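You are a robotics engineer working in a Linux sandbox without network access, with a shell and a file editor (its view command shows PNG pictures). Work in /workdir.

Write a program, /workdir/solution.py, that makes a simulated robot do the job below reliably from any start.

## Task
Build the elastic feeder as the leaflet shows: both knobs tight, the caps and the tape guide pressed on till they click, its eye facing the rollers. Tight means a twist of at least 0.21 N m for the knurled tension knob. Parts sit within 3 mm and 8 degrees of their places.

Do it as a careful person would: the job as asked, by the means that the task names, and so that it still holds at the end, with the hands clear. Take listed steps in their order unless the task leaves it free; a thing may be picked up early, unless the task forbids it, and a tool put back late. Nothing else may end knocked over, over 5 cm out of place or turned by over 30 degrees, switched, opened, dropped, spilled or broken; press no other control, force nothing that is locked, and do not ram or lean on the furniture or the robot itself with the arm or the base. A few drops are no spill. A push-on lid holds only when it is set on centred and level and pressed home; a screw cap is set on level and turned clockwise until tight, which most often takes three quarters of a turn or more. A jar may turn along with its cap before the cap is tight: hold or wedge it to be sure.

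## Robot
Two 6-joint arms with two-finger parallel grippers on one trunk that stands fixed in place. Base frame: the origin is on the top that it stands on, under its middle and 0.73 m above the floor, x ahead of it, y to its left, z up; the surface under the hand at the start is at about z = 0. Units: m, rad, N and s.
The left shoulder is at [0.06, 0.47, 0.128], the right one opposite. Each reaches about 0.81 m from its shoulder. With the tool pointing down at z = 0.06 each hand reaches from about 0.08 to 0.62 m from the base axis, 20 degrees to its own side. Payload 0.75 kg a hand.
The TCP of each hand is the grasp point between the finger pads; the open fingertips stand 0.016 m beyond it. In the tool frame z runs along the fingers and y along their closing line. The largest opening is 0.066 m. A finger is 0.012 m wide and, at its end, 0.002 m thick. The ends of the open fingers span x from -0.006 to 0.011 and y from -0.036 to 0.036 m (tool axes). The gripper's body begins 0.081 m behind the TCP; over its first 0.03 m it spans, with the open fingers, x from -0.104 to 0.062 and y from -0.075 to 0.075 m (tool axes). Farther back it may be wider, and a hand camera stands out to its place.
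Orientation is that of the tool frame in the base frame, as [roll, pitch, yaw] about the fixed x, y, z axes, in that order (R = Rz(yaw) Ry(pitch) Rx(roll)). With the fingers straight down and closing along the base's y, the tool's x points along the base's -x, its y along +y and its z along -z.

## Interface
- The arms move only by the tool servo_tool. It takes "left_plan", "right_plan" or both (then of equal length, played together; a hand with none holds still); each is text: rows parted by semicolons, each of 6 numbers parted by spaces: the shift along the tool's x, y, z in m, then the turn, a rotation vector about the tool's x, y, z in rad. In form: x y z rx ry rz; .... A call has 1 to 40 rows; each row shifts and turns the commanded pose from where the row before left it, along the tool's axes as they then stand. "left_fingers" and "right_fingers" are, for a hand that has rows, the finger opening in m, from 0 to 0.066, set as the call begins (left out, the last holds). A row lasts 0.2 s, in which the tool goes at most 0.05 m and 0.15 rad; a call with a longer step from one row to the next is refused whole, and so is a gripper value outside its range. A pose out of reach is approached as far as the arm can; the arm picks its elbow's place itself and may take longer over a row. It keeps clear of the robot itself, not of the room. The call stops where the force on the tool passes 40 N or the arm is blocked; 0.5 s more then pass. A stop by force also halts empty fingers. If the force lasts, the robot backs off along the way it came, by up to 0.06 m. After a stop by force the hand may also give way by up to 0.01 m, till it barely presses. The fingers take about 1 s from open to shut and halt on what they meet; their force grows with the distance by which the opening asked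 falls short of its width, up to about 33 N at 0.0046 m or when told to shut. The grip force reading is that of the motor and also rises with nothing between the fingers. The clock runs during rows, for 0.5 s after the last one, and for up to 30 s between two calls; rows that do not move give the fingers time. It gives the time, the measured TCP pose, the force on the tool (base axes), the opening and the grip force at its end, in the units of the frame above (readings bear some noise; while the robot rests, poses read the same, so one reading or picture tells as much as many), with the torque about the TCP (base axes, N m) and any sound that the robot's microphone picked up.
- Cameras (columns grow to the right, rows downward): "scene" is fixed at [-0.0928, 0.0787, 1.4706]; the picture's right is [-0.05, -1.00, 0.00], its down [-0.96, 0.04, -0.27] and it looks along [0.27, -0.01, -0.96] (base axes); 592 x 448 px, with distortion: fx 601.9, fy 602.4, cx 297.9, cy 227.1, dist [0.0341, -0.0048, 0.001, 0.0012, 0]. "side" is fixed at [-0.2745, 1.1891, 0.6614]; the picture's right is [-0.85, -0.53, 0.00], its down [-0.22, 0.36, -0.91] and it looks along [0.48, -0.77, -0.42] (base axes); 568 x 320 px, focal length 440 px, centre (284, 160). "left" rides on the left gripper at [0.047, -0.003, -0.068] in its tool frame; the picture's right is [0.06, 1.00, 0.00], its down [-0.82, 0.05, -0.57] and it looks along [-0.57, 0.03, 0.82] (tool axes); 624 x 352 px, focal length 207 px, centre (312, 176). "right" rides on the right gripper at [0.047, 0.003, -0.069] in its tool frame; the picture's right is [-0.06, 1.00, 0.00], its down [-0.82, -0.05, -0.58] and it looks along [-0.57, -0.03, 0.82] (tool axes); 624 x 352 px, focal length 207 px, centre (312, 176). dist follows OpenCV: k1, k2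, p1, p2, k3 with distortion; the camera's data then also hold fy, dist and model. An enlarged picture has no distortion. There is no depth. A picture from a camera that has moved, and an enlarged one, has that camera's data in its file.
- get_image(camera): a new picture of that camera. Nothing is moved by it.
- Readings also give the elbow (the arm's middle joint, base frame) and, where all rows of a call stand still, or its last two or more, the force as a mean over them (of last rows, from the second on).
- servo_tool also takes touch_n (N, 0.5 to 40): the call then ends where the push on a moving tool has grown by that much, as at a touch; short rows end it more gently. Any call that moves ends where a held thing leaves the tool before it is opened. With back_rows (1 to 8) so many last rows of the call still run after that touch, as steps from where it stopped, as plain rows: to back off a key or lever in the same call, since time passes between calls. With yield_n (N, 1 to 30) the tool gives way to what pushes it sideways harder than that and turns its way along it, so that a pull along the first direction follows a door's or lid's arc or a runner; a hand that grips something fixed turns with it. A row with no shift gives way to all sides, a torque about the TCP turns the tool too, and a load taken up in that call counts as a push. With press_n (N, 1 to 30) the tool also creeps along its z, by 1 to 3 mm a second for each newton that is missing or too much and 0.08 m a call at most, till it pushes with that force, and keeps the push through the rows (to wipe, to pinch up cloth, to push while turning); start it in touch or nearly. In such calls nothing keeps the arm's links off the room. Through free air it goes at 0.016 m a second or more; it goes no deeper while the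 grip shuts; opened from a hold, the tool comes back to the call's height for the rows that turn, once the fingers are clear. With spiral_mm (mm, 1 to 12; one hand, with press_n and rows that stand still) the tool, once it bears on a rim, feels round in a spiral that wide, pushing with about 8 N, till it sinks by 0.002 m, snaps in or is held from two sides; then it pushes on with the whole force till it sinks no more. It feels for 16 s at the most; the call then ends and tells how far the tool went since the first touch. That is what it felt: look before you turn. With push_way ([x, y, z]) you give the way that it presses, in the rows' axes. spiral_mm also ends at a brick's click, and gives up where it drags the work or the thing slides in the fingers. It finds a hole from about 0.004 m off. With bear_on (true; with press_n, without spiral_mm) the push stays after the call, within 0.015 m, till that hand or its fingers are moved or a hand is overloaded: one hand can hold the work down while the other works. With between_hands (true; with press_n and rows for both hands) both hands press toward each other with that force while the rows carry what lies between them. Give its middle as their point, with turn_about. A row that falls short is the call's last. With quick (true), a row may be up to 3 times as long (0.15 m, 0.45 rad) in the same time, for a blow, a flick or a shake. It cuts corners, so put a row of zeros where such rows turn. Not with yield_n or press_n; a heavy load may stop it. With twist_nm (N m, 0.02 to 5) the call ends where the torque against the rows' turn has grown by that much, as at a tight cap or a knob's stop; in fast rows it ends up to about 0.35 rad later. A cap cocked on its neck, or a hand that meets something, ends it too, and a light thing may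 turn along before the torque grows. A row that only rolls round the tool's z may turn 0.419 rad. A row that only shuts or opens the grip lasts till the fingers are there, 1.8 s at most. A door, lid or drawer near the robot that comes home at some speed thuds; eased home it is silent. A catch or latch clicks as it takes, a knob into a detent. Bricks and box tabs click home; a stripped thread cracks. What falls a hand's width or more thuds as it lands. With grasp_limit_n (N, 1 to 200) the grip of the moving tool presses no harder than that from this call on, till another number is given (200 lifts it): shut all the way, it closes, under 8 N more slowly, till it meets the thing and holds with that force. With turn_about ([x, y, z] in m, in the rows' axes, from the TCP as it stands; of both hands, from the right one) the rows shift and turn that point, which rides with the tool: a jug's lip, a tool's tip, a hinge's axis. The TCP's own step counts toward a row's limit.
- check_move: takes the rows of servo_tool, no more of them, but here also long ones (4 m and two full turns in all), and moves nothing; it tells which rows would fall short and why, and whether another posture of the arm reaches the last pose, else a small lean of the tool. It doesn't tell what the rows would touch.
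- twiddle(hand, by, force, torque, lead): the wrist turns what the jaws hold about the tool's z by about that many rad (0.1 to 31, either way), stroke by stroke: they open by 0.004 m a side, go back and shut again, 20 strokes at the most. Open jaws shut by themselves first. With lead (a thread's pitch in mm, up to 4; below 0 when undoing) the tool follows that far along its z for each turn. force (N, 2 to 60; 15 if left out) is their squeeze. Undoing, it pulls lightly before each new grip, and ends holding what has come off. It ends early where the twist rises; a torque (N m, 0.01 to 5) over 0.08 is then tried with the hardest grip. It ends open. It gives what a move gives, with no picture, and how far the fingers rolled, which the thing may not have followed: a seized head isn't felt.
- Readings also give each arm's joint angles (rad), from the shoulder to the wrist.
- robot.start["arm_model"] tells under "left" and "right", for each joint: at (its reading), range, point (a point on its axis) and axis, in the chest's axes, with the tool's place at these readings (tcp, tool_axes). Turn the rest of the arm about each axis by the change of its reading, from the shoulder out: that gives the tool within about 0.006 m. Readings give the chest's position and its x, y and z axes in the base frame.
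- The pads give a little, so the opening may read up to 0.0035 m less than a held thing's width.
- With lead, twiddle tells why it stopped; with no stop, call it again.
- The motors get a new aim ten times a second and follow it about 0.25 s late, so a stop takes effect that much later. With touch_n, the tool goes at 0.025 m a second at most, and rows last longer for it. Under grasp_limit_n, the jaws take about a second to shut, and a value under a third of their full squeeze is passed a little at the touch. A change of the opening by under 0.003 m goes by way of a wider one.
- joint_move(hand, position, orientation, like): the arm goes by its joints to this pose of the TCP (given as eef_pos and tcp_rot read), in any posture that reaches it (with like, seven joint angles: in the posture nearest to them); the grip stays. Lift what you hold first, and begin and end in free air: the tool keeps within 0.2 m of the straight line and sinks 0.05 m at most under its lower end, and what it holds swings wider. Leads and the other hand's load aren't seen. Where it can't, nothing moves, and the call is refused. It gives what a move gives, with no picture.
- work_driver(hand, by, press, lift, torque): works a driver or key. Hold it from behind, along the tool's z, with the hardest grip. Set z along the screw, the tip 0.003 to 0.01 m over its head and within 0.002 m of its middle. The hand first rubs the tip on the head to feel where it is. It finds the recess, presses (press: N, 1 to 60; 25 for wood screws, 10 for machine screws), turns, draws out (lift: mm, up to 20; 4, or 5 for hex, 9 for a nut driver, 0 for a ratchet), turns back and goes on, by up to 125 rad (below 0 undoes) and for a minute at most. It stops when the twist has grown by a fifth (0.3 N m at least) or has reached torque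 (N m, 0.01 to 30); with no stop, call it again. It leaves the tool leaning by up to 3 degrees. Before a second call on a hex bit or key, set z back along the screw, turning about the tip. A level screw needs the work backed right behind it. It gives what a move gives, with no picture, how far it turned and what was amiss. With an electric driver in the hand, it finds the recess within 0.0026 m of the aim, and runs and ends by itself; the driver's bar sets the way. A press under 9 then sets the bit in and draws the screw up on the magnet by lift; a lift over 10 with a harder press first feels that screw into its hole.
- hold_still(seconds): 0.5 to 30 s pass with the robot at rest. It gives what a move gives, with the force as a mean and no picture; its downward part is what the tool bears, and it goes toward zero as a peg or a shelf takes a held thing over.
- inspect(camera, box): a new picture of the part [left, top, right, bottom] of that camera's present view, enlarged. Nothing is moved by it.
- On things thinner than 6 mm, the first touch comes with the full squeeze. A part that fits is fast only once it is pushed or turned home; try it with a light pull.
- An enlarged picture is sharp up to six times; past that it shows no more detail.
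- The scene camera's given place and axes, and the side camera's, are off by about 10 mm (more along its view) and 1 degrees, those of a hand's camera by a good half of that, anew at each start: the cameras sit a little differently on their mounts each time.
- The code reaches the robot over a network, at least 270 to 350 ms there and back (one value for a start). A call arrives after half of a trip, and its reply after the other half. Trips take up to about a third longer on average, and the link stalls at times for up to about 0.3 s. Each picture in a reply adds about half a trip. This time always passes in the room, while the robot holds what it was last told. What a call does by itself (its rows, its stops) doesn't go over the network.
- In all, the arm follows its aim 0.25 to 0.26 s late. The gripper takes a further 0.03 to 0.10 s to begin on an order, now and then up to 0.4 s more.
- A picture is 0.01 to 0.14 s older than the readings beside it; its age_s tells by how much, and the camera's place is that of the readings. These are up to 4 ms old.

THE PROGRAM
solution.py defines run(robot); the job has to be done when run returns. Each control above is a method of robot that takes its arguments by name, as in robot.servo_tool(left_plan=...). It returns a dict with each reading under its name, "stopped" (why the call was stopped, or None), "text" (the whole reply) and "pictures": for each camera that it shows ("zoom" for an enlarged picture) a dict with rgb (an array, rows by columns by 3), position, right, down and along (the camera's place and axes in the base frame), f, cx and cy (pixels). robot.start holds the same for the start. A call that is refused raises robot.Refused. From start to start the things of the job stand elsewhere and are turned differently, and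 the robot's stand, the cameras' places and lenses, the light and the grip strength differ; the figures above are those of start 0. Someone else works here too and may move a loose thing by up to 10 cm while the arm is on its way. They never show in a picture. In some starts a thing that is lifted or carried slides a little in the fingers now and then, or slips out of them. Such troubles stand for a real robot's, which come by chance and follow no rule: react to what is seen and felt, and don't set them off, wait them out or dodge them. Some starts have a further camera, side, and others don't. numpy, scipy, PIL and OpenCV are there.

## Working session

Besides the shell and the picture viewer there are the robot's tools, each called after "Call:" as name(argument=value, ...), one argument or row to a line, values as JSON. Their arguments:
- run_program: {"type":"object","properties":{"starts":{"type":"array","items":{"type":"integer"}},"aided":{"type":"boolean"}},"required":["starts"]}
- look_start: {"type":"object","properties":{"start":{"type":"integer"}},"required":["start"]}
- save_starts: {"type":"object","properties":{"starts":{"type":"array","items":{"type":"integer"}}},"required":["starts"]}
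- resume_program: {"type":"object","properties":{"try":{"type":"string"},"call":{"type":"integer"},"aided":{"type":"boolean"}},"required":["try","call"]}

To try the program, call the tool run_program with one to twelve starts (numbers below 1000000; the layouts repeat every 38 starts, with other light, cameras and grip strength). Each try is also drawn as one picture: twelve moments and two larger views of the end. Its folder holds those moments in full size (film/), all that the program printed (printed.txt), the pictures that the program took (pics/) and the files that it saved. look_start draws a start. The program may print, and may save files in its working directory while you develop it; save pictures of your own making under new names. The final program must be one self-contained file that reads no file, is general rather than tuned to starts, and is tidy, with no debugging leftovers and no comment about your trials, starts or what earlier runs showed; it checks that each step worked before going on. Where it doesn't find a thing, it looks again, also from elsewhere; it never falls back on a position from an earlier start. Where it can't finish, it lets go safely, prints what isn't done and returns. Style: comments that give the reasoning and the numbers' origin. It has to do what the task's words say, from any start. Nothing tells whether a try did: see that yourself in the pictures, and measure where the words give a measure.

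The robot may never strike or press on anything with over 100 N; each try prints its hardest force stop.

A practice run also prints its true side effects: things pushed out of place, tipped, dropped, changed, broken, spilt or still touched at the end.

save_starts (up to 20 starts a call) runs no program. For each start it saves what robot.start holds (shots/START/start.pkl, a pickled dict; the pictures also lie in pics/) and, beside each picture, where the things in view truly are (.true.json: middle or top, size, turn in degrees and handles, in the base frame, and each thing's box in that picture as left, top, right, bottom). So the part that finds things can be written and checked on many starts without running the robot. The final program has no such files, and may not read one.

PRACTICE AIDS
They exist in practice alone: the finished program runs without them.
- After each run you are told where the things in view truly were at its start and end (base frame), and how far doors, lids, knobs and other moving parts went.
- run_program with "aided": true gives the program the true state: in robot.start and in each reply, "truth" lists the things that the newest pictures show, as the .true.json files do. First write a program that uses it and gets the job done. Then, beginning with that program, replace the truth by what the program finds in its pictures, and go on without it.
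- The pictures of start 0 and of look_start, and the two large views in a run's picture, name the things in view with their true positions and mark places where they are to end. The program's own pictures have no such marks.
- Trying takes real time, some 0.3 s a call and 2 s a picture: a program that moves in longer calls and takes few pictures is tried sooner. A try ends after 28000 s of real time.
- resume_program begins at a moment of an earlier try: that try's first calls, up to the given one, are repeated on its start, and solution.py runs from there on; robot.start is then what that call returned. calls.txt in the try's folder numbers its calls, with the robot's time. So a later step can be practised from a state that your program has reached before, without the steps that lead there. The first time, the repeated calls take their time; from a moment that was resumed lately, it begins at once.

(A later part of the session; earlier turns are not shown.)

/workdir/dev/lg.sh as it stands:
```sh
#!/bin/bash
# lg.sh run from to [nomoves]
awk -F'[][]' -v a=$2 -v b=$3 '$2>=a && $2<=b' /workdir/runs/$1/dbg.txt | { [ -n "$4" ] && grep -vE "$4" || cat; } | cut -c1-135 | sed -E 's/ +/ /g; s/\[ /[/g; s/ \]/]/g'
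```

```bash
cd /workdir/dev && ./lg.sh 027_start16 340 466 ' base | load ' | head -130
```

```text
[340] . l 0 [456. 76. 55.] err [1.6 -0.5 0.3] F [1. -2. 1.] w 16.5 t [2. 1. 0. 1.] 
[342] offset [-0.28 -0.47] miss 0.54 over entry 5.2 [0.1 0.3 -0.8]
[343] . l 0 [452. 73. 66.] err [1.8 0. -0.8] F [0. 2. -2.] w 16.5 t [1. 1. 0. -2.] 
[344] . l 0 [455. 77. 55.] err [0.9 -0.6 -0.1] F [1. -1. 1.] w 16.5 t [1. 1. 0. -2.] 
[346] offset [-0.82 0.97] miss 1.27 over entry 4.2 [-0.8 0.2 -0.6]
[347] . l 0 [453. 72. 66.] err [2.7 0.1 -1.] F [-0. -0. -2.] w 16.5 t [2. 1. 0. -3.] 
[348] . l 0 [455. 75. 56.] err [1. -1.1 0.7] F [1. -1. 2.] w 16.5 t [2. 1. 0. -3.] 
[350] offset [-1.12 -0.13] miss 1.12 over entry 6.4 [0.1 0.2 1.]
[351] . l 0 [453. 73. 66.] err [2.9 1.3 -1.4] F [0. 0. -1.] w 16.5 t [2. 1. -0. -2.] 
[352] . l 0 [457. 76. 55.] err [2. -0. -0.2] F [1. -1. 1.] w 16.5 t [2. 1. -0. -2.] 
[354] offset [-0.2 0.69] miss 0.72 over entry 5.0 [-0.1 0.2 -0.4]
[355] . l 0 [458. 76. 50.] err [3.4 -0.4 7.6] F [-2. 2. 14.] w 16.5 t [2. 1. -0. -2.] 
[355] entered guide 1.6 BLOCKED
[357] offset [1.9 -0.97] miss 2.13 over entry 2.2 [-0.7 -0.6 -1.7]
[358] . l 2 [456. 76. 60.] err [1.5 0.1 -1.2] F [0. 1. -2.] w 16.5 t [2. 1. -0. -2.] 
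[360] offset [-0.07 -0.09] miss 0.12 over entry 12.7 [-0.4 -0.1 0.6]
[361] . l 0 [453. 73. 66.] err [3.2 0.5 -0.3] F [-1. 1. -2.] w 16.5 t [2. 1. -0. -2.] 
[362] . l 0 [456. 76. 54.] err [1.9 0.1 -0.] F [2. 0. 1.] w 16.5 t [2. 1. -0. -2.] 
[364] offset [-0.44 1.3] miss 1.38 over entry 4.8 [0.2 0.1 -2.1]
[365] . l 0 [452. 72. 65.] err [1.9 0.3 -1.3] F [-0. 0. -2.] w 16.5 t [1. 1. -0. -3.] 
[366] . l 0 [455. 76. 54.] err [1.2 -0.4 -0.2] F [1. -1. 1.] w 16.5 t [1. 1. -0. -3.] 
[368] offset [-1.41 0.87] miss 1.66 over entry 4.9 [0.2 0.3 2.4]
[369] . l 0 [452. 73. 66.] err [2. 0.8 -0.5] F [0. 1. -2.] w 16.5 t [1. 1. 0. -3.] 
[370] . l 0 [455. 76. 55.] err [1. -0.2 0.6] F [0. -1. 2.] w 16.5 t [1. 1. 0. -3.] 
[372] offset [-1.32 1.08] miss 1.70 over entry 5.8 [0. 0. -2.1]
[373] . l 0 [452. 72. 65.] err [2.1 0.4 -1.6] F [-1. -0. -2.] w 16.5 t [1. 1. -0. -5.] 
[374] . l 0 [456. 76. 54.] err [1.2 -0.1 -0.6] F [2. -0. 2.] w 16.5 t [1. 1. -0. -5.] 
[376] offset [-1.31 0.9] miss 1.59 over entry 4.4 [0.4 0. 1.4]
[377] . l 0 [457. 75. 50.] err [2.3 -1.4 8.3] F [-2. 2. 13.] w 16.5 t [1. 1. 0. -5.] 
[377] entered guide 2.3 BLOCKED
[379] offset [0.39 -1.09] miss 1.16 over entry 2.4 [-0.6 -0.2 1.1]
[380] . l 2 [457. 77. 59.] err [2.2 0.4 -1.] F [0. 1. -2.] w 16.5 t [1. 1. 0. -5.] 
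[382] offset [0.43 1.43] miss 1.49 over entry 12.0 [-0. -0.2 -2.3]
[383] . l 0 [453. 71. 66.] err [1.9 0.1 -0.] F [-1. 1. -2.] w 16.5 t [1. 1. 0. -5.] 
[384] . l 0 [457. 75. 55.] err [1.5 -0.1 0.8] F [1. -1. 2.] w 16.5 t [1. 1. 0. -5.] 
[386] offset [0.16 0.02] miss 0.16 over entry 5.0 [0.3 0.2 1.2]
[387] . l 0 [453. 71. 65.] err [1.7 0.1 -1.5] F [0. 1. -2.] w 16.5 t [1. 1. -1. -1.] 
[388] . l 0 [457. 75. 54.] err [0.9 -0.5 -0.5] F [0. -0. 0.] w 16.5 t [1. 1. -1. -1.] 
[390] offset [-0.21 -0.45] miss 0.50 over entry 3.7 [0.2 0.1 1.]
[391] . l 0 [458. 74. 50.] err [2.1 -1.4 8.2] F [-3. 2. 12.] w 16.5 t [1. 1. -0. -1.] 
[391] entered guide 2.2 BLOCKED
[393] offset [1.68 -2.37] miss 2.91 over entry 2.4 [-0.5 -0.6 1.2]
[394] . l 2 [457. 74. 60.] err [1.5 -0.8 -0.1] F [-0. -0. -2.] w 16.5 t [1. 1. -0. -1.] 
[394] SETBACK the guide won't go onto the pin
[395] . l 8 [458. 76. 167.] err [2.8 0.9 -2.6] F [-5. 4. -3.] w 16.5 t [1. 1. -0. -1.] 
[396] . l 5 [459. 76. 168.] err [3.3 0.5 -1.5] F [-4. 4. -2.] w 16.5 t [1. 1. -0. -1.] 
[397] . l 23 [94. 247. 214.] err [1.3 -0.7 0.] F [1. -1. -2.] w 16.5 t [1. 1. -0. -1.] 
[398] . l 0 [100. 247. 202.] err [1. -0.8 2.5] F [0. 0. 2.] w 16.5 t [1. 1. -0. -1.] 
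[400] . l 19 [114. 128. 104.] err [0.9 -0.2 -0.3] F [-0. 0. -3.] w 16.5 t [1. 1. -2. -1.] 
[401] . l 0 [119. 128. 93.] err [0.7 -1.2 0.6] F [-0. -0. 2.] w 16.5 t [1. 1. -2. -1.] 
[403] . l 0 [114. 126. 45.] err [1.1 -1.8 -0.9] F [0. -0. 1.] w 16.5 t [1. 1. -3. -1.] 
[404] . l 0 [120. 128. 33.] err [0.5 -1.2 -0.8] F [0. -0. 2.] w 16.5 t [1. 1. -3. -1.] 
[405] . l 4 [120. 127. 22.] err [1.3 -2.1 -0.1] F [-0. -1. 2.] w 16.5 t [1. 1. -2. -1.] 
[406] . l 6 [120. 128. 20.] err [1.3 -1.1 -1.9] F [-1. -0. 6.] w 16.5 t [1. 1. -2. -1.] 
[407] . l 2 [120. 128. 20.] err [1.3 -1.1 0.] F [-2. 2. 7.] w 16.5 t [1. 1. -2. -1.] 
[408] . l 5 [118. 126. 21.] err [-1.3 -3. 0.3] F [-4. -0. 6.] w 33.9 t [1. 1. -2. -1.] 
[409] . l 4 [119. 128. 74.] err [-0.2 -0.8 -3.1] F [0. -0. -2.] w 34.6 t [1. 1. -2. -1.] 
[409] == the guide on the end pin left cost 2.3 direct [0.121 0.129] tilt 0.00 lean 0.0
[410] . l 12 [116. 125. 103.] err [0.8 -0.4 0.5] F [0. -0. -2.] w 34.6 t [1. 1. -2. -1.] 
[411] . l 0 [123. 126. 91.] err [1.9 -1.3 0.6] F [-0. -1. 1.] w 34.6 t [1. 1. -2. -1.] 
[414] leans guide [0.57, 0.48] [0.41 0.37 0.26 0.28 0.34 0.33 0.29 0.25 0.41 0.48 0.39 0.24 0.24 0.26 0.25 0.24 0.27 0.4]
[414] measure guide [-0.2 -0.7] yaw -1 z -0.1 0.57
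[415] . l 0 [115. 126. 78.] err [0.7 -0.4 -0.6] F [0. -1. 1.] w 34.6 t [0. 0. -2. -2.] 
[416] . l 0 [119. 127. 66.] err [-0.5 -0.9 -0.7] F [-1. -1. 1.] w 34.6 t [0. 0. -2. -2.] 
[417] measure guide [0.2 0.8] yaw -2 z 0.2 0.59
[418] . l 0 [116. 128. 76.] err [1.9 0. -2.3] F [-0. 1. -1.] w 34.6 t [0. 1. -2. -5.] 
[419] . l 0 [122. 128. 67.] err [1.8 -0.7 0.] F [0. -0. 2.] w 34.6 t [0. 1. -2. -5.] 
[420] measure guide [-0.1 -0.7] yaw -2 z -0.1 0.58
[421] . l 0 [122. 127. 24.] err [2.3 -0.6 0.3] F [-0. -1. 1.] w 34.6 t [0. 1. -2. -5.] 
[422] . l 5 [122. 128. 22.] err [2.2 0.2 -2.1] F [-0. -0. 6.] w 16.7 t [0. 1. -2. -5.] 
[424] . l 42 [458. 79. 86.] err [4. 5.5 4.7] F [-4. 4. -2.] w 16.7 t [0. 1. -2. -5.] 
[425] . l 42 [454. 75. 82.] err [-0.2 0.7 -0.2] F [5. -4. 0.] w 16.7 t [0. 1. -2. -5.] 
[426] . l 0 [458. 78. 65.] err [0.3 -0. -1.7] F [1. 0. 1.] w 16.7 t [0. 1. -2. -5.] 
[428] offset [0.9 2.07] miss 2.26 over entry 15.2 [0.2 -0.1 1.6]
[429] . l 0 [455. 73. 66.] err [1. -0.2 -2.7] F [-4. 4. -1.] w 16.7 t [1. -0. -1. 0.] 
[430] . l 0 [457. 76. 54.] err [-0.6 -1.4 -1.] F [0. -0. 1.] w 16.7 t [1. -0. -1. 0.] 
[432] offset [-0.93 0.33] miss 0.98 over entry 3.0 [0.4 -0.2 0.8]
[433] . l 0 [456. 73. 69.] err [1.6 -0.8 -0.1] F [-0. -0. -1.] w 16.7 t [1. -0. 0. -2.] 
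[434] . l 0 [458. 76. 55.] err [-0.2 -1.7 -0.3] F [0. -2. 2.] w 16.7 t [1. -0. 0. -2.] 
[436] offset [0.05 -0.06] miss 0.08 over entry 4.5 [-0.1 0.1 -0.4]
[437] . l 0 [455. 72. 70.] err [0.8 -0.8 0.2] F [-1. 0. -2.] w 16.7 t [0. -0. 1. -1.] 
[438] . l 0 [458. 76. 56.] err [-0.3 -1.1 0.6] F [1. -1. 2.] w 16.7 t [0. -0. 1. -1.] 
[440] offset [-0.54 0.58] miss 0.80 over entry 4.4 [-0.2 0.2 -0.4]
[441] . l 0 [458. 77. 43.] err [-0.1 -0.4 -0.4] F [1. -1. 2.] w 16.7 t [0. -0. -0. -1.] 
[441] entered guide -6.4 
[442] . l 3 [458. 77. 38.] err [-1. -0.2 1.9] F [0. 0. 13.] w 16.7 t [0. -0. -0. -1.] snap
[442] pressed guide height 1.9 ['snap']
[443] . l 2 [458. 77. 38.] err [-1.1 -0.1 0.] F [-3. 3. 5.] w 16.7 t [0. -0. -0. -1.] 
[444] . l 5 [457. 77. 35.] err [-1.2 0. -2.8] F [-1. 1. 3.] w 25.9 t [0. -0. -0. -1.] 
[446] on pin guide [-0.7 -0. 3.7] yaw -0.0 0.61
[447] . l 4 [458. 77. 93.] err [-0.6 -0.7 0.6] F [-0. 1. -2.] w 25.9 t [0. -0. -0. -1.] 
[447] SETBACK the guide on the end pin isn't down
[448] . l 7 [444. 89. 135.] err [1.3 -4. 12.5] F [-0. -1. -2.] w 25.9 t [0. -0. -0. -1.] 
[449] . l 39 [454. 69. 120.] err [1.1 -0.3 1.1] F [1. -2. -1.] w 25.9 t [0. -0. -0. -1.] 
[450] . l 0 [457. 73. 99.] err [-0.4 -0.9 0.3] F [1. -2. 1.] w 25.9 t [0. -0. -0. -1.] 
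[452] on pin guide [0.2 -0.1 1.6] yaw 3.0 0.59
[453] . l 0 [456. 74. 101.] err [2.6 1. 0.7] F [4. -5. 0.] w 25.9 t [1. 1. -0. -3.] 
[454] . l 0 [459. 78. 83.] err [1.7 0.5 -0.2] F [2. -1. 1.] w 25.9 t [1. 1. -0. -3.] 
[456] . l 0 [459. 78. 40.] err [2.1 0.5 -0.4] F [0. -2. 1.] w 25.9 t [1. 1. -0. -3.] 
[457] . l 5 [458. 78. 38.] err [0.5 0.6 -2.2] F [0. -1. 7.] w 16.5 t [1. 1. -0. -3.] 
[458] . l 2 [458. 77. 38.] err [0.6 -0.3 1.2] F [-6. 5. 4.] w 16.3 t [1. 1. -0. -3.] pop
[459] . l 6 [458. 77. 38.] err [0.8 -0.4 1.4] F [-8. 6. 14.] w 16.3 t [1. 1. -0. -3.] snap
[459] pressed guide height 1.4 ['pop', 'snap']
[460] . l 2 [458. 77. 38.] err [0.8 -0.5 -0.] F [-7. 6. 3.] w 16.3 t [1. 1. -0. -3.] 
[461] . l 5 [458. 77. 39.] err [0.6 -0.8 0.5] F [-3. 3. -1.] w 25.6 t [1. 1. -0. -3.] 
[463] on pin guide [0.2 -0.1 1.1] yaw 1.5 0.55
[464] . l 4 [459. 78. 92.] err [1.9 0.5 0.1] F [-1. 0. -2.] w 25.6 t [1. 1. -0. -3.] 
[464] DONE the guide on the end pin
[464] == the pad on the outer spindle left cost 0.5 direct [0.318 0.228] tilt 0.00 lean 0.0
[465] . l 19 [318. 224. 96.] err [2.1 1.5 1.3] F [0. -0. -3.] w 47.3 t [1. 1. -0. -3.] 
[466] . l 0 [322. 227. 85.] err [2.2 -0.3 2.] F [-0. 0. 1.] w 47.3 t [1. 1. -0. -3.] 
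```

```bash
cd /workdir/dev && ./lg.sh 027_start16 172 200 ' base | load '; echo; ./lg.sh 027_start19 700 728 ' base | load '; grep -h "new pad\|new cap\|gone" ../runs/027_start1[69]/dbg.txt ../runs/024_start11/dbg.txt
```

```text
[172] . l 23 [327. 495. 317.] err [-0.4 1.5 -0.7] F [-0. 1. -2.] w 32.6 t [1. 2. -1. -2.] 
[173] . l 0 [330. 501. 302.] err [-0.2 1.5 2.] F [1. -0. 0.] w 32.6 t [1. 2. -1. -2.] 
[174] . r 17 [504. -263. 95.] err [1.6 -0.2 -0.7] F [-1. -1. -1.] w 37.6 t [1. 0. -2. 1.] 
[175] . r 0 [501. -257. 84.] err [0.8 0.5 -0.3] F [0. 1. 1.] w 37.6 t [1. 0. -2. 1.] 
[177] measure bridge [-2. -0.8] yaw -83 z 0.2 0.9
[178] . r 0 [501. -263. 44.] err [0.4 0.6 -0.2] F [-0. 0. 2.] w 37.6 t [1. -0. -2. -2.] 
[179] . r 0 [499. -258. 31.] err [1.3 -0.4 -1.4] F [0. 0. 1.] w 37.6 t [1. -0. -2. -2.] 
[180] measure bridge [-1.2 -1.] yaw -83 z 1.3 0.86
[181] . r 0 [499. -264. 43.] err [-0. 0.1 -2.2] F [0. 0. -3.] w 37.6 t [0. 0. -1. -8.] 
[182] . r 0 [497. -258. 34.] err [0.4 0.3 0.7] F [1. -1. 1.] w 37.6 t [0. 0. -1. -8.] 
[183] measure bridge [0.1 -0.1] yaw -83 z 1.6 0.88
[184] . r 0 [497. -258. 25.] err [0.2 0.5 4.] F [-9. -5. 17.] w 37.3 t [0. 0. -1. -8.] 
[185] . r 0 [497. -258. 24.] err [0.3 0.9 7.9] F [-16. -7. 23.] w 37.2 t [0. 0. -1. -8.] 
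[186] . r 2 [496. -258. 32.] err [-1. 1.2 -3.3] F [-0. -0. -2.] w 37.9 t [0. 0. -1. -8.] 
[187] . r 0 [499. -263. 42.] err [-0.8 0.8 -3.3] F [-1. 0. -3.] w 37.9 t [0. 0. -1. -8.] 
[188] . r 0 [497. -259. 34.] err [0. -0.1 0.5] F [0. 0. 1.] w 37.9 t [0. 0. -1. -8.] 
[189] measure bridge [0. -0.1] yaw -83 z 1.4 0.88
[190] . r 0 [497. -259. 24.] err [0.1 0.2 3.9] F [-9. -5. 16.] w 37.3 t [0. 0. -2. -8.] 
[191] . r 0 [497. -259. 25.] err [0.1 0.4 8.] F [-16. -7. 23.] w 37.0 t [0. 0. -2. -8.] 
[192] . r 2 [496. -258. 31.] err [-1. 0.7 -4.2] F [0. -0. -2.] w 38.2 t [0. 0. -2. -8.] 
[193] . r 0 [499. -264. 42.] err [-0.5 0.4 -3.7] F [-1. -0. -2.] w 38.2 t [0. 0. -2. -8.] 
[194] . r 0 [497. -259. 33.] err [0.4 0.2 -0.] F [1. 1. 2.] w 38.2 t [0. 0. -2. -8.] 
[195] measure bridge [0.2 0.5] yaw -83 z 1.6 0.86
[196] . r 0 [498. -258. 25.] err [0.5 0.9 3.9] F [-10. -4. 17.] w 37.4 t [0. 0. -2. -8.] 
[197] . r 0 [497. -257. 24.] err [0.2 1. 7.4] F [-16. -7. 22.] w 36.9 t [0. 0. -2. -8.] 
[198] . r 2 [496. -257. 31.] err [-1.3 1.4 -4.3] F [1. -0. -2.] w 37.8 t [0. 0. -2. -8.] 
[198] SETBACK the fingers don't get down round the bridge
[199] . r 9 [496. -259. 169.] err [-0.6 -0.2 -1.2] F [1. 0. -2.] w 37.8 t [0. 0. -2. -8.] 
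[199] == the bridge on the middle pin right cost 4.5 direct [0.501 -0.258] tilt 0.52 lean 0.0
[200] . r 41 [495. -264. 91.] err [-0.8 0.5 -3.2] F [0. -1. -2.] w 37.8 t [0. 0. -2. -8.] 

[700] . l 5 [231. 113. 112.] err [0. 0.2 -1.7] F [-0. -0. 5.] w 28.2 t [-0. -0. -3. 1.] 
[701] . l 1 [230. 112. 112.] err [-0.2 -0.1 -0.2] F [-2. 1. 12.] w 28.2 t [-0. -0. -3. 1.] 
[701] stroke yaw -3.05 twist 0.048
[702] . l 1 [230. 112. 112.] err [-0.2 -0.1 -0.2] F [-2. 1. 11.] w 28.2 t [-0. -0. -3. 1.] 
[702] stroke yaw -3.13 twist 0.035
[703] . l 35 [230. 113. 112.] err [-0.2 0.4 -0.7] F [-1. 1. 7.] w 28.2 t [-0. -0. -3. 1.] 
[703] stroke yaw -5.93 twist 0.042
[704] . l 32 [231. 113. 111.] err [0.6 0.4 -1.2] F [0. -1. 2.] w 28.2 t [-0. -0. -3. 1.] stopped in row 25 (left hand): the torq
[704] stroke yaw -7.86 twist -0.189
[705] . l 1 [231. 113. 111.] err [0.5 0.5 -1.2] F [0. 2. -11.] w 28.1 t [-0. -0. -3. 1.] 
[705] stroke yaw -7.94 twist 0.207
[706] . l 1 [231. 113. 111.] err [0.5 0.3 -0.9] F [-2. 3. -4.] w 28.1 t [-0. -0. -3. 1.] 
[706] stroke yaw -8.02 twist 0.272
[707] . l 1 [231. 113. 112.] err [0.4 0.3 -0.7] F [-0. 2. -10.] w 28.2 t [-0. -0. -3. 1.] 
[707] stroke yaw -8.10 twist 0.306
[708] . l 1 [231. 113. 112.] err [0.8 0.2 -0.3] F [-0. 2. -8.] w 28.4 t [-0. -0. -3. 1.] 
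[708] stroke yaw -8.18 twist 0.277
[709] . l 1 [232. 112. 112.] err [1.7 -0.5 -0.5] F [1. -0. -9.] w 28.8 t [-0. -0. -3. 1.] 
[709] stroke yaw -8.26 twist 0.287
[710] . l 1 [233. 112. 112.] err [2.4 -0.9 -0.2] F [4. -4. -11.] w 28.9 t [-0. -0. -3. 1.] 
[710] stroke yaw -8.34 twist 0.318
[711] . l 1 [234. 111. 113.] err [2.9 -1.7 0.3] F [4. -6. -11.] w 28.6 t [-0. -0. -3. 1.] 
[711] stroke yaw -8.42 twist 0.238
[712] . l 1 [234. 110. 113.] err [3.3 -2.5 0.4] F [4. -6. -6.] w 28.1 t [-0. -0. -3. 1.] 
[712] stroke yaw -8.50 twist 0.338
[713] . l 5 [232. 110. 113.] err [1.6 -2.3 0.3] F [1. -1. -1.] w 46.1 t [-0. -0. -3. 1.] 
[713] turned 38.66 False [0.21 0.27 0.31 0.28 0.29 0.32 0.24 0.34]
[714] . l 4 [230. 114. 174.] err [-0.2 1.4 4.2] F [-0. -0. -1.] w 46.1 t [-0. -0. -3. 1.] 
[715] . l 0 [230. 114. 175.] err [-0.2 1.3 5.4] F [0. 1. -1.] w 46.1 t [-0. -0. -3. 1.] 
[716] . l 59 [231. 113. 144.] err [5.3 2.9 -5.6] F [-0. 0. 0.] w 46.1 t [-0. -0. -3. 1.] 
[717] . l 59 [224. 110. 146.] err [-0.8 0.3 -2.8] F [-0. -0. -2.] w 46.1 t [-0. -0. -3. 1.] 
[718] . l 0 [230. 112. 137.] err [-0.6 -0.5 -0.2] F [1. -0. 1.] w 46.1 t [-0. -0. -3. 1.] 
[720] . l 0 [225. 110. 125.] err [-0.5 0.2 -0.3] F [-0. -0. 1.] w 46.1 t [-1. 0. -3. 2.] 
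[721] . l 0 [230. 113. 112.] err [-0.4 -0. -0.6] F [0. -1. 1.] w 46.1 t [-1. 0. -3. 2.] 
[723] . l 5 [230. 113. 111.] err [-0.4 0.1 -2.4] F [-1. 1. 1.] w 28.9 t [-1. 0. -2. 2.] 
[724] . l 1 [230. 113. 111.] err [-0.4 0.3 -0.9] F [-1. 1. 4.] w 29.2 t [-1. 0. -2. 2.] 
[724] stroke yaw -3.05 twist 0.263
[725] . l 1 [231. 113. 111.] err [0. -0. -1.] F [-0. -0. 8.] w 29.2 t [-1. 0. -2. 2.] 
[725] stroke yaw -3.13 twist 0.134
[726] . l 5 [231. 113. 111.] err [0.1 -0.1 -1.] F [-0. 0. 1.] w 46.0 t [-1. 0. -2. 2.] 
[726] turned 38.82 True [0.21 0.27 0.31 0.28 0.29 0.32 0.24 0.34 0.26 0.13]
[728] on pin knob [-0.1 -0.1 -0.1] yaw -0.0 0.59
[50] new cap [ 0.234 -0.3  ] 0.87 []
[51] new cap [ 0.564 -0.313] 0.87 []
[54] new pad [0.318 0.228] 0.85 []
[54] new pad [0.454 0.202] 0.83 []
[515] new pad [0.483 0.252] 0.8 []
[53] new cap [ 0.344 -0.387] 0.87 []
[55] new cap [ 0.326 -0.141] 0.9 []
[55] new pad [ 0.454 -0.002] 0.83 []
[55] new pad [0.394 0.028] 0.82 []
[338] new pad [0.451 0.069] 0.79 []
[50] new pad [0.11  0.209] 0.86 []
[51] new cap [ 0.122 -0.125] 0.87 []
[51] new pad [0.389 0.038] 0.83 []
[51] new cap [ 0.154 -0.194] 0.76 []
[322] new pad [ 0.417 -0.049] 0.88 []
```

```bash
cd /workdir && wc -l src/*.py && cat src/a_geom.py src/b_base.py
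```

```text
   232 src/a_geom.py
    66 src/b_base.py
   366 src/c_arm.py
   277 src/d_shapes.py
   106 src/e_find.py
   249 src/f_table.py
   243 src/g_plan.py
   662 src/h_work.py
  2201 total
import re
from itertools import chain

import cv2
import numpy as np
from scipy.spatial.transform import Rotation

MM = 0.001
DEG = np.pi / 180
UP = np.array([0.0, 0.0, 1.0])


# ---------------------------------------------------------------- frames (4 x 4 matrices)

def frame(position=(0, 0, 0), turn=None):
    T = np.eye(4)
    T[:3, 3] = position
    if turn is not None:
        T[:3, :3] = turn
    return T


def turn_by(vector):
    return cv2.Rodrigues(np.asarray(vector, float))[0]


def turn_of(R):
    return Rotation.from_matrix(R[:3, :3]).as_rotvec()


def about_y(angle):
    c, s = np.cos(angle), np.sin(angle)
    return np.array([[c, 0, s], [0, 1, 0], [-s, 0, c]])


def about_z(angle):
    c, s = np.cos(angle), np.sin(angle)
    return np.array([[c, -s, 0], [s, c, 0], [0, 0, 1]])


def small(six):
    """The frame that is shifted by six[:3] and turned by the vector six[3:]."""
    return frame(six[:3], turn_by(six[3:]))


def six_of(T):
    return np.r_[T[:3, 3], turn_of(T)]


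def inverse(T):
    return frame(-T[:3, :3].T @ T[:3, 3], T[:3, :3].T)


def apply(T, points):
    return np.asarray(points) @ T[:3, :3].T + T[:3, 3]


def shifted(T, by):
    return frame(T[:3, 3] + by, T[:3, :3])


def on_table(x, y, yaw):
    return frame((x, y, 0), about_z(yaw))


def unit(v):
    return v / (np.linalg.norm(v, axis=-1, keepdims=True) + 1e-12)


def wrap(angle):
    return (angle + np.pi) % (2 * np.pi) - np.pi


def heading(v):
    return np.arctan2(v[1], v[0])


def slope(function, x, step=1e-5):
    """Jacobian by differences."""
    y = function(x)
    return np.array([(function(x + d) - y) / step for d in np.eye(len(x)) * step]).T


# ---------------------------------------------------------------- the arms' geometry

# Link sizes as robot.start["arm_model"] gives them. The joints, in order: waist, shoulder, elbow,
# forearm roll, wrist bend, wrist roll.
SHOULDER = {"left": np.array([0.06, 0.47, 0.128]), "right": np.array([0.06, -0.47, 0.128])}
UPPER_ARM = np.array([0.06, 0.0, 0.3])
FOREARM, HAND = 0.3, 0.1997
# The joints' ranges less a margin for the readings' offsets; the elbow stays 0.2 rad short of straight.
JOINT_LOW = np.array([-2.9, -1.6, 0.40, -1.2, 0.35, -2.85])
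JOINT_HIGH = np.array([2.9, 1.14, 2.95, 1.2, 2.10, 2.85])


def forward(side, q):
    R = about_z(q[0]) @ about_y(q[1])
    elbow = SHOULDER[side] + R @ UPPER_ARM
    R = R @ about_y(q[2])
    wrist = elbow + R[:, 2] * FOREARM
    R = R @ about_z(q[3]) @ about_y(q[4]) @ about_z(q[5])
    return frame(wrist + R[:, 2] * HAND, R)


def joints_for(side, T):
    """Elbow-up joint angles; for a pose out of reach, those of the stretched arm."""
    wrist = T[:3, 3] - T[:3, 2] * HAND - SHOULDER[side]
    upper, lean = np.linalg.norm(UPPER_ARM), np.arctan2(UPPER_ARM[0], UPPER_ARM[2])
    bend = np.arccos(np.clip((wrist @ wrist - upper ** 2 - FOREARM ** 2) / (2 * upper * FOREARM), -1, 1))
    rise = np.arctan2(np.hypot(*wrist[:2]), wrist[2]) - np.arctan2(FOREARM * np.sin(bend), upper + FOREARM * np.cos(bend))
    M = (about_z(heading(wrist)) @ about_y(rise + bend)).T @ T[:3, :3]
    return np.array([heading(wrist), rise - lean, bend + lean, np.arctan2(M[1, 2], M[0, 2]),
                     np.arccos(np.clip(M[2, 2], -1, 1)), np.arctan2(M[2, 1], -M[2, 0])])


def pointing_down(position, yaw, tilt=0.0):
    """A tool pose: the hand camera looks toward yaw, and the fingers lean that way by tilt."""
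    return frame(position, about_z(yaw) @ about_y(np.pi - tilt))


# ---------------------------------------------------------------- pictures

# Colours as ranges of log(red / green), log(blue / green) and log(green), each less that of the wood in
# the same camera: that takes the light and the camera's colour cast out.
ANY = (-9, 9)
COLOURS = {"red": ((0.3, 9), (0.0, 9), ANY), "orange": ((0.17, 9), (-9, -0.1), ANY), "blue": ((-9, -0.3), (0.58, 9), ANY),
           "yellow": ((-9, 0.1), (-9, -0.35), ANY), "green": ((-9, -0.27), (0.05, 0.32), (-0.9, 9)),
           "card": ((-0.15, -0.04), (0.02, 0.18), (-0.45, 0.45)), "black": ((-0.34, -0.1), (0.2, 0.55), (-9, -0.35)),
           "metal": ((-0.34, -0.13), (0.22, 0.52), (-0.5, 9)), "white": ((-0.34, -0.13), (0.2, 0.52), (-0.4, 9)),
           "wood": ((-0.09, 0.15), (-0.3, 0.13), (-1.0, 0.5)), "not wood": (ANY, (0.13, 9), (-0.9, 9))}


class Picture:
    """A picture with its lens and the pose that its camera is believed to have."""

    def __init__(self, data):
        self.rgb = data["rgb"].astype(np.float32)
        self.focal = np.array([data["f"], data.get("fy", data["f"])])
        # The lens data count from the picture's corner, arrays from the first pixel's middle.
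        self.centre = np.array([data["cx"], data["cy"]]) - 0.5
        self.distortion = data.get("dist")
        u, _, v = np.linalg.svd(np.array([data["right"], data["down"], data["along"]]).T)
        self.pose = frame(data["position"], u @ v)
        self.size = np.array(self.rgb.shape[1::-1])
        self.layers = {}

    def wood_colour(self):
        """The log colour of the table top, or None if little of it is in view."""
        local = apply(inverse(self.pose), np.mgrid[0.06:0.6:0.008, -0.6:0.6:0.008, 0:1].reshape(3, -1).T)
        at = self.pixels(local)
        colour = np.log(self.sample(at[None])[0] + 5)[self.shows(at) & (local[:, 2] > 0.02)]
        wood = colour[(colour[:, 0] - colour[:, 2] > 0.35) & (colour[:, 0] > colour[:, 1]) & (colour[:, 1] > 3.9)]
        return np.median(wood, 0) if len(wood) > 300 else None

    def balance(self, wood):
        red, green, blue = np.moveaxis(np.log(cv2.GaussianBlur(self.rgb, (0, 0), 0.7) + 5) - wood, -1, 0)
        self.tint = np.dstack([red - green, blue - green, green]).astype(np.float32)

    def likeness(self, colour):
        """For each pixel, 0 to 1: how well it falls in the colour's ranges."""
        if colour not in self.layers:
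            low, high = np.array(COLOURS[colour], np.float32).T
            inside = np.minimum(self.tint - low, high - self.tint) / np.float32([0.04, 0.05, 0.15])
            self.layers[colour] = np.clip(inside.min(-1) + 0.5, 0, 1)
        return self.layers[colour]

    def smoothed(self, blur):
        blur = round(blur * 4) / 4
        if blur not in self.layers:
            # The root evens out the contrast between bright and shaded places.
            self.layers[blur] = cv2.GaussianBlur(np.sqrt(self.rgb), (0, 0), blur)
        return self.layers[blur]

    def changes(self, blur):
        """The products (xx, xy, yy) of the colour's slopes, scaled so that a step gives its height at any blur."""
        key = "changes", round(blur * 4) / 4
        if key not in self.layers:
            x, y = (cv2.Sobel(self.smoothed(blur), -1, *order) * (key[1] * 2.5 / 8) for order in ((1, 0), (0, 1)))
            self.layers[key] = np.dstack([(x * x).sum(-1), (x * y).sum(-1), (y * y).sum(-1)])
        return self.layers[key]

    def pixels(self, local):
        """Where points given in the camera's own frame appear."""
        xy = local[..., :2] / np.maximum(local[..., 2:], 1e-3)
        if self.distortion is not None:
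            k1, k2, p1, p2 = self.distortion[:4]
            x, y = xy[..., 0], xy[..., 1]
            r2 = np.minimum(x * x + y * y, 2.0)
            radial = 1 + k1 * r2 + k2 * r2 * r2
            xy = np.stack([x * radial + 2 * p1 * x * y + p2 * (r2 + 2 * x * x),
                           y * radial + 2 * p2 * x * y + p1 * (r2 + 2 * y * y)], -1)
        return xy * self.focal + self.centre

    def project(self, points):
        return self.pixels(apply(inverse(self.pose), points))

    def shows(self, pixels, margin=0):
        return ((pixels >= margin) & (pixels <= self.size - 1 - margin)).all(-1)

    def sample(self, pixels, image=None):
        image = self.rgb if image is None else image
        where = np.clip(pixels, -9, 9999).astype(np.float32)
        return cv2.remap(image, where[..., 0], where[..., 1], cv2.INTER_LINEAR, borderMode=cv2.BORDER_CONSTANT)


def edge_normals(picture, pose, points, along, outward):
    """Pixels of an outline's points, and the outline's outward normals in the picture."""
    at = picture.pixels(apply(pose, points))
    tangent = unit(picture.pixels(apply(pose, points + along * 1e-4)) - at)
    normal = tangent[:, ::-1] * [1, -1]
    side = ((picture.pixels(apply(pose, points + outward * 1e-4)) - at) * normal).sum(1)
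    return at, normal * np.where(side < 0, -1, 1)[:, None]


def fit_outline(picture, pose, points, found, normal, spread, prior_pose, prior_weight):
    """Moves pose (thing in camera) so that points lie on the edges found; stray edges count little.

    prior_weight is the inverse covariance of a step small(six) from prior_pose, in the thing's frame.
    Returns the pose, the edges' own information matrix and what is left of each edge's miss in pixels.
    """
    def miss(six):
        return ((picture.pixels(apply(pose @ small(six), points)) - found) * normal).sum(1)

    for round_ in range(5):
        J, left = slope(miss, np.zeros(6)), miss(np.zeros(6))
        scale = max(spread, np.median(abs(left)) * 2) if round_ < 3 else spread
        weight = 1 / (1 + (left / scale) ** 2) ** 2 / spread ** 2
        # Neighbouring edge points err alike, so several of them count as one.
        information = J.T @ (J * weight[:, None]) / 2
        pull = J.T @ (left * weight) / 2 + prior_weight @ six_of(inverse(prior_pose) @ pose)
        pose = pose @ small(-np.linalg.solve(information + prior_weight, pull))
    return pose, information, miss(np.zeros(6))


# ---------------------------------------------------------------- the feeder base in a hand's picture

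BASE_HALF = np.array([0.14, 0.065])
BASE_FOOT, BASE_TOP, BASE_BEVEL = 5 * MM, 13 * MM, 1.5 * MM  # the plate stands on feet


def limb(profile, eye_out, eye_up):
    """Which corner (out, up) of a cross-section is outermost for an eye above it: that one is its outline."""
    out, up = np.array(profile).T
    widest = np.argmax((out - np.atleast_1d(eye_out)[:, None]) / np.maximum(eye_up - up, 1e-3), 1)
    return out[widest], up[widest]


def box_outline(half, foot, top, bevel, eye):
    """Points round a bevelled box's silhouette, with the edges' directions and their outward sides."""
    parts = []
    for axis in (0, 1):
        run = np.arange(2 * MM - half[1 - axis], half[1 - axis] - 1.5 * MM, 2 * MM)
        wide = half[axis]
        section = [(wide - bevel, foot), (wide, foot + bevel), (wide, top - bevel), (wide - bevel, top)]
        for sign in (-1, 1):
            out, up = limb(section, sign * eye[axis], eye[2])
            points, along, outward = np.zeros((3, len(run), 3))
            points[:, axis], points[:, 1 - axis], points[:, 2] = sign * out, run, up
            along[:, 1 - axis], outward[:, axis] = 1, sign
            parts.append((points, along, outward))
    return [np.vstack(column) for column in zip(*parts)]


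def greenness(rgb):
    return (rgb[..., 1] - rgb[..., 0]) / (rgb.sum(-1) + 30)


def fit_base(picture, guess, covariance, reach):
    """The base's pose in the camera from the edges where green meets wood, sought within reach pixels.

    Returns the pose, the edges' information matrix and that of the guess, or None.
    """
    tint, light = greenness(picture.rgb), picture.rgb.sum(-1)
    layers = np.dstack([(tint > 0.02) & (light > 70), (tint < -0.03) & (light > 130),
                        picture.rgb[..., 1] - picture.rgb[..., 0]]).astype(np.float32)
    pose, prior = guess, np.linalg.inv(covariance)
    # Over the end pin as little as 3 cm of edge shows. That will do where the guess is close already.
    fewest = 10 if reach <= 14 else 30
    for width in [w for w in (60, 30, 14) if w <= reach] + [6, 3, 3]:
        points, along, outward = box_outline(BASE_HALF, BASE_FOOT, BASE_TOP, BASE_BEVEL, inverse(pose)[:3, 3])
        at, normal = edge_normals(picture, pose, points, along, outward)
        steps = np.arange(-width - 4, width + 4.1, 0.5)
        green, wood, level = np.moveaxis(picture.sample(at[:, None] + normal[:, None] * steps[:, None], layers), -1, 0)
        k = np.arange(8, len(steps) - 8)
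        clean = np.minimum.reduce([green[:, k - 4], green[:, k - 7], wood[:, k + 4], wood[:, k + 7]]) > 0.9
        best = k[np.argmax(np.where(clean, level[:, k - 1] - level[:, k + 1] - 0.05 * abs(steps[k]), -1e9), 1)]
        seen = clean.any(1) & (apply(pose, points)[:, 2] > 0.02)
        if seen.sum() < fewest:
            return None
        # The share of green in the pixels across the edge places it to a fraction of a pixel.
        across = np.take_along_axis(level, best[:, None] + np.arange(-5, 6), 1)[seen]
        share = (across - across[:, -1:]) / (across[:, :1] - across[:, -1:])
        offset = steps[best[seen] - 5] + (share.sum(1) - 0.5) * 0.5
        pose, information, miss = fit_outline(picture, pose, points[seen], at[seen] + normal[seen] * offset[:, None],
                                              normal[seen], max(0.25, width / 10), guess, prior)
    if (abs(miss) < 0.5).sum() < max(fewest, 0.6 * len(miss)):
        return None
    return pose, information, prior
```

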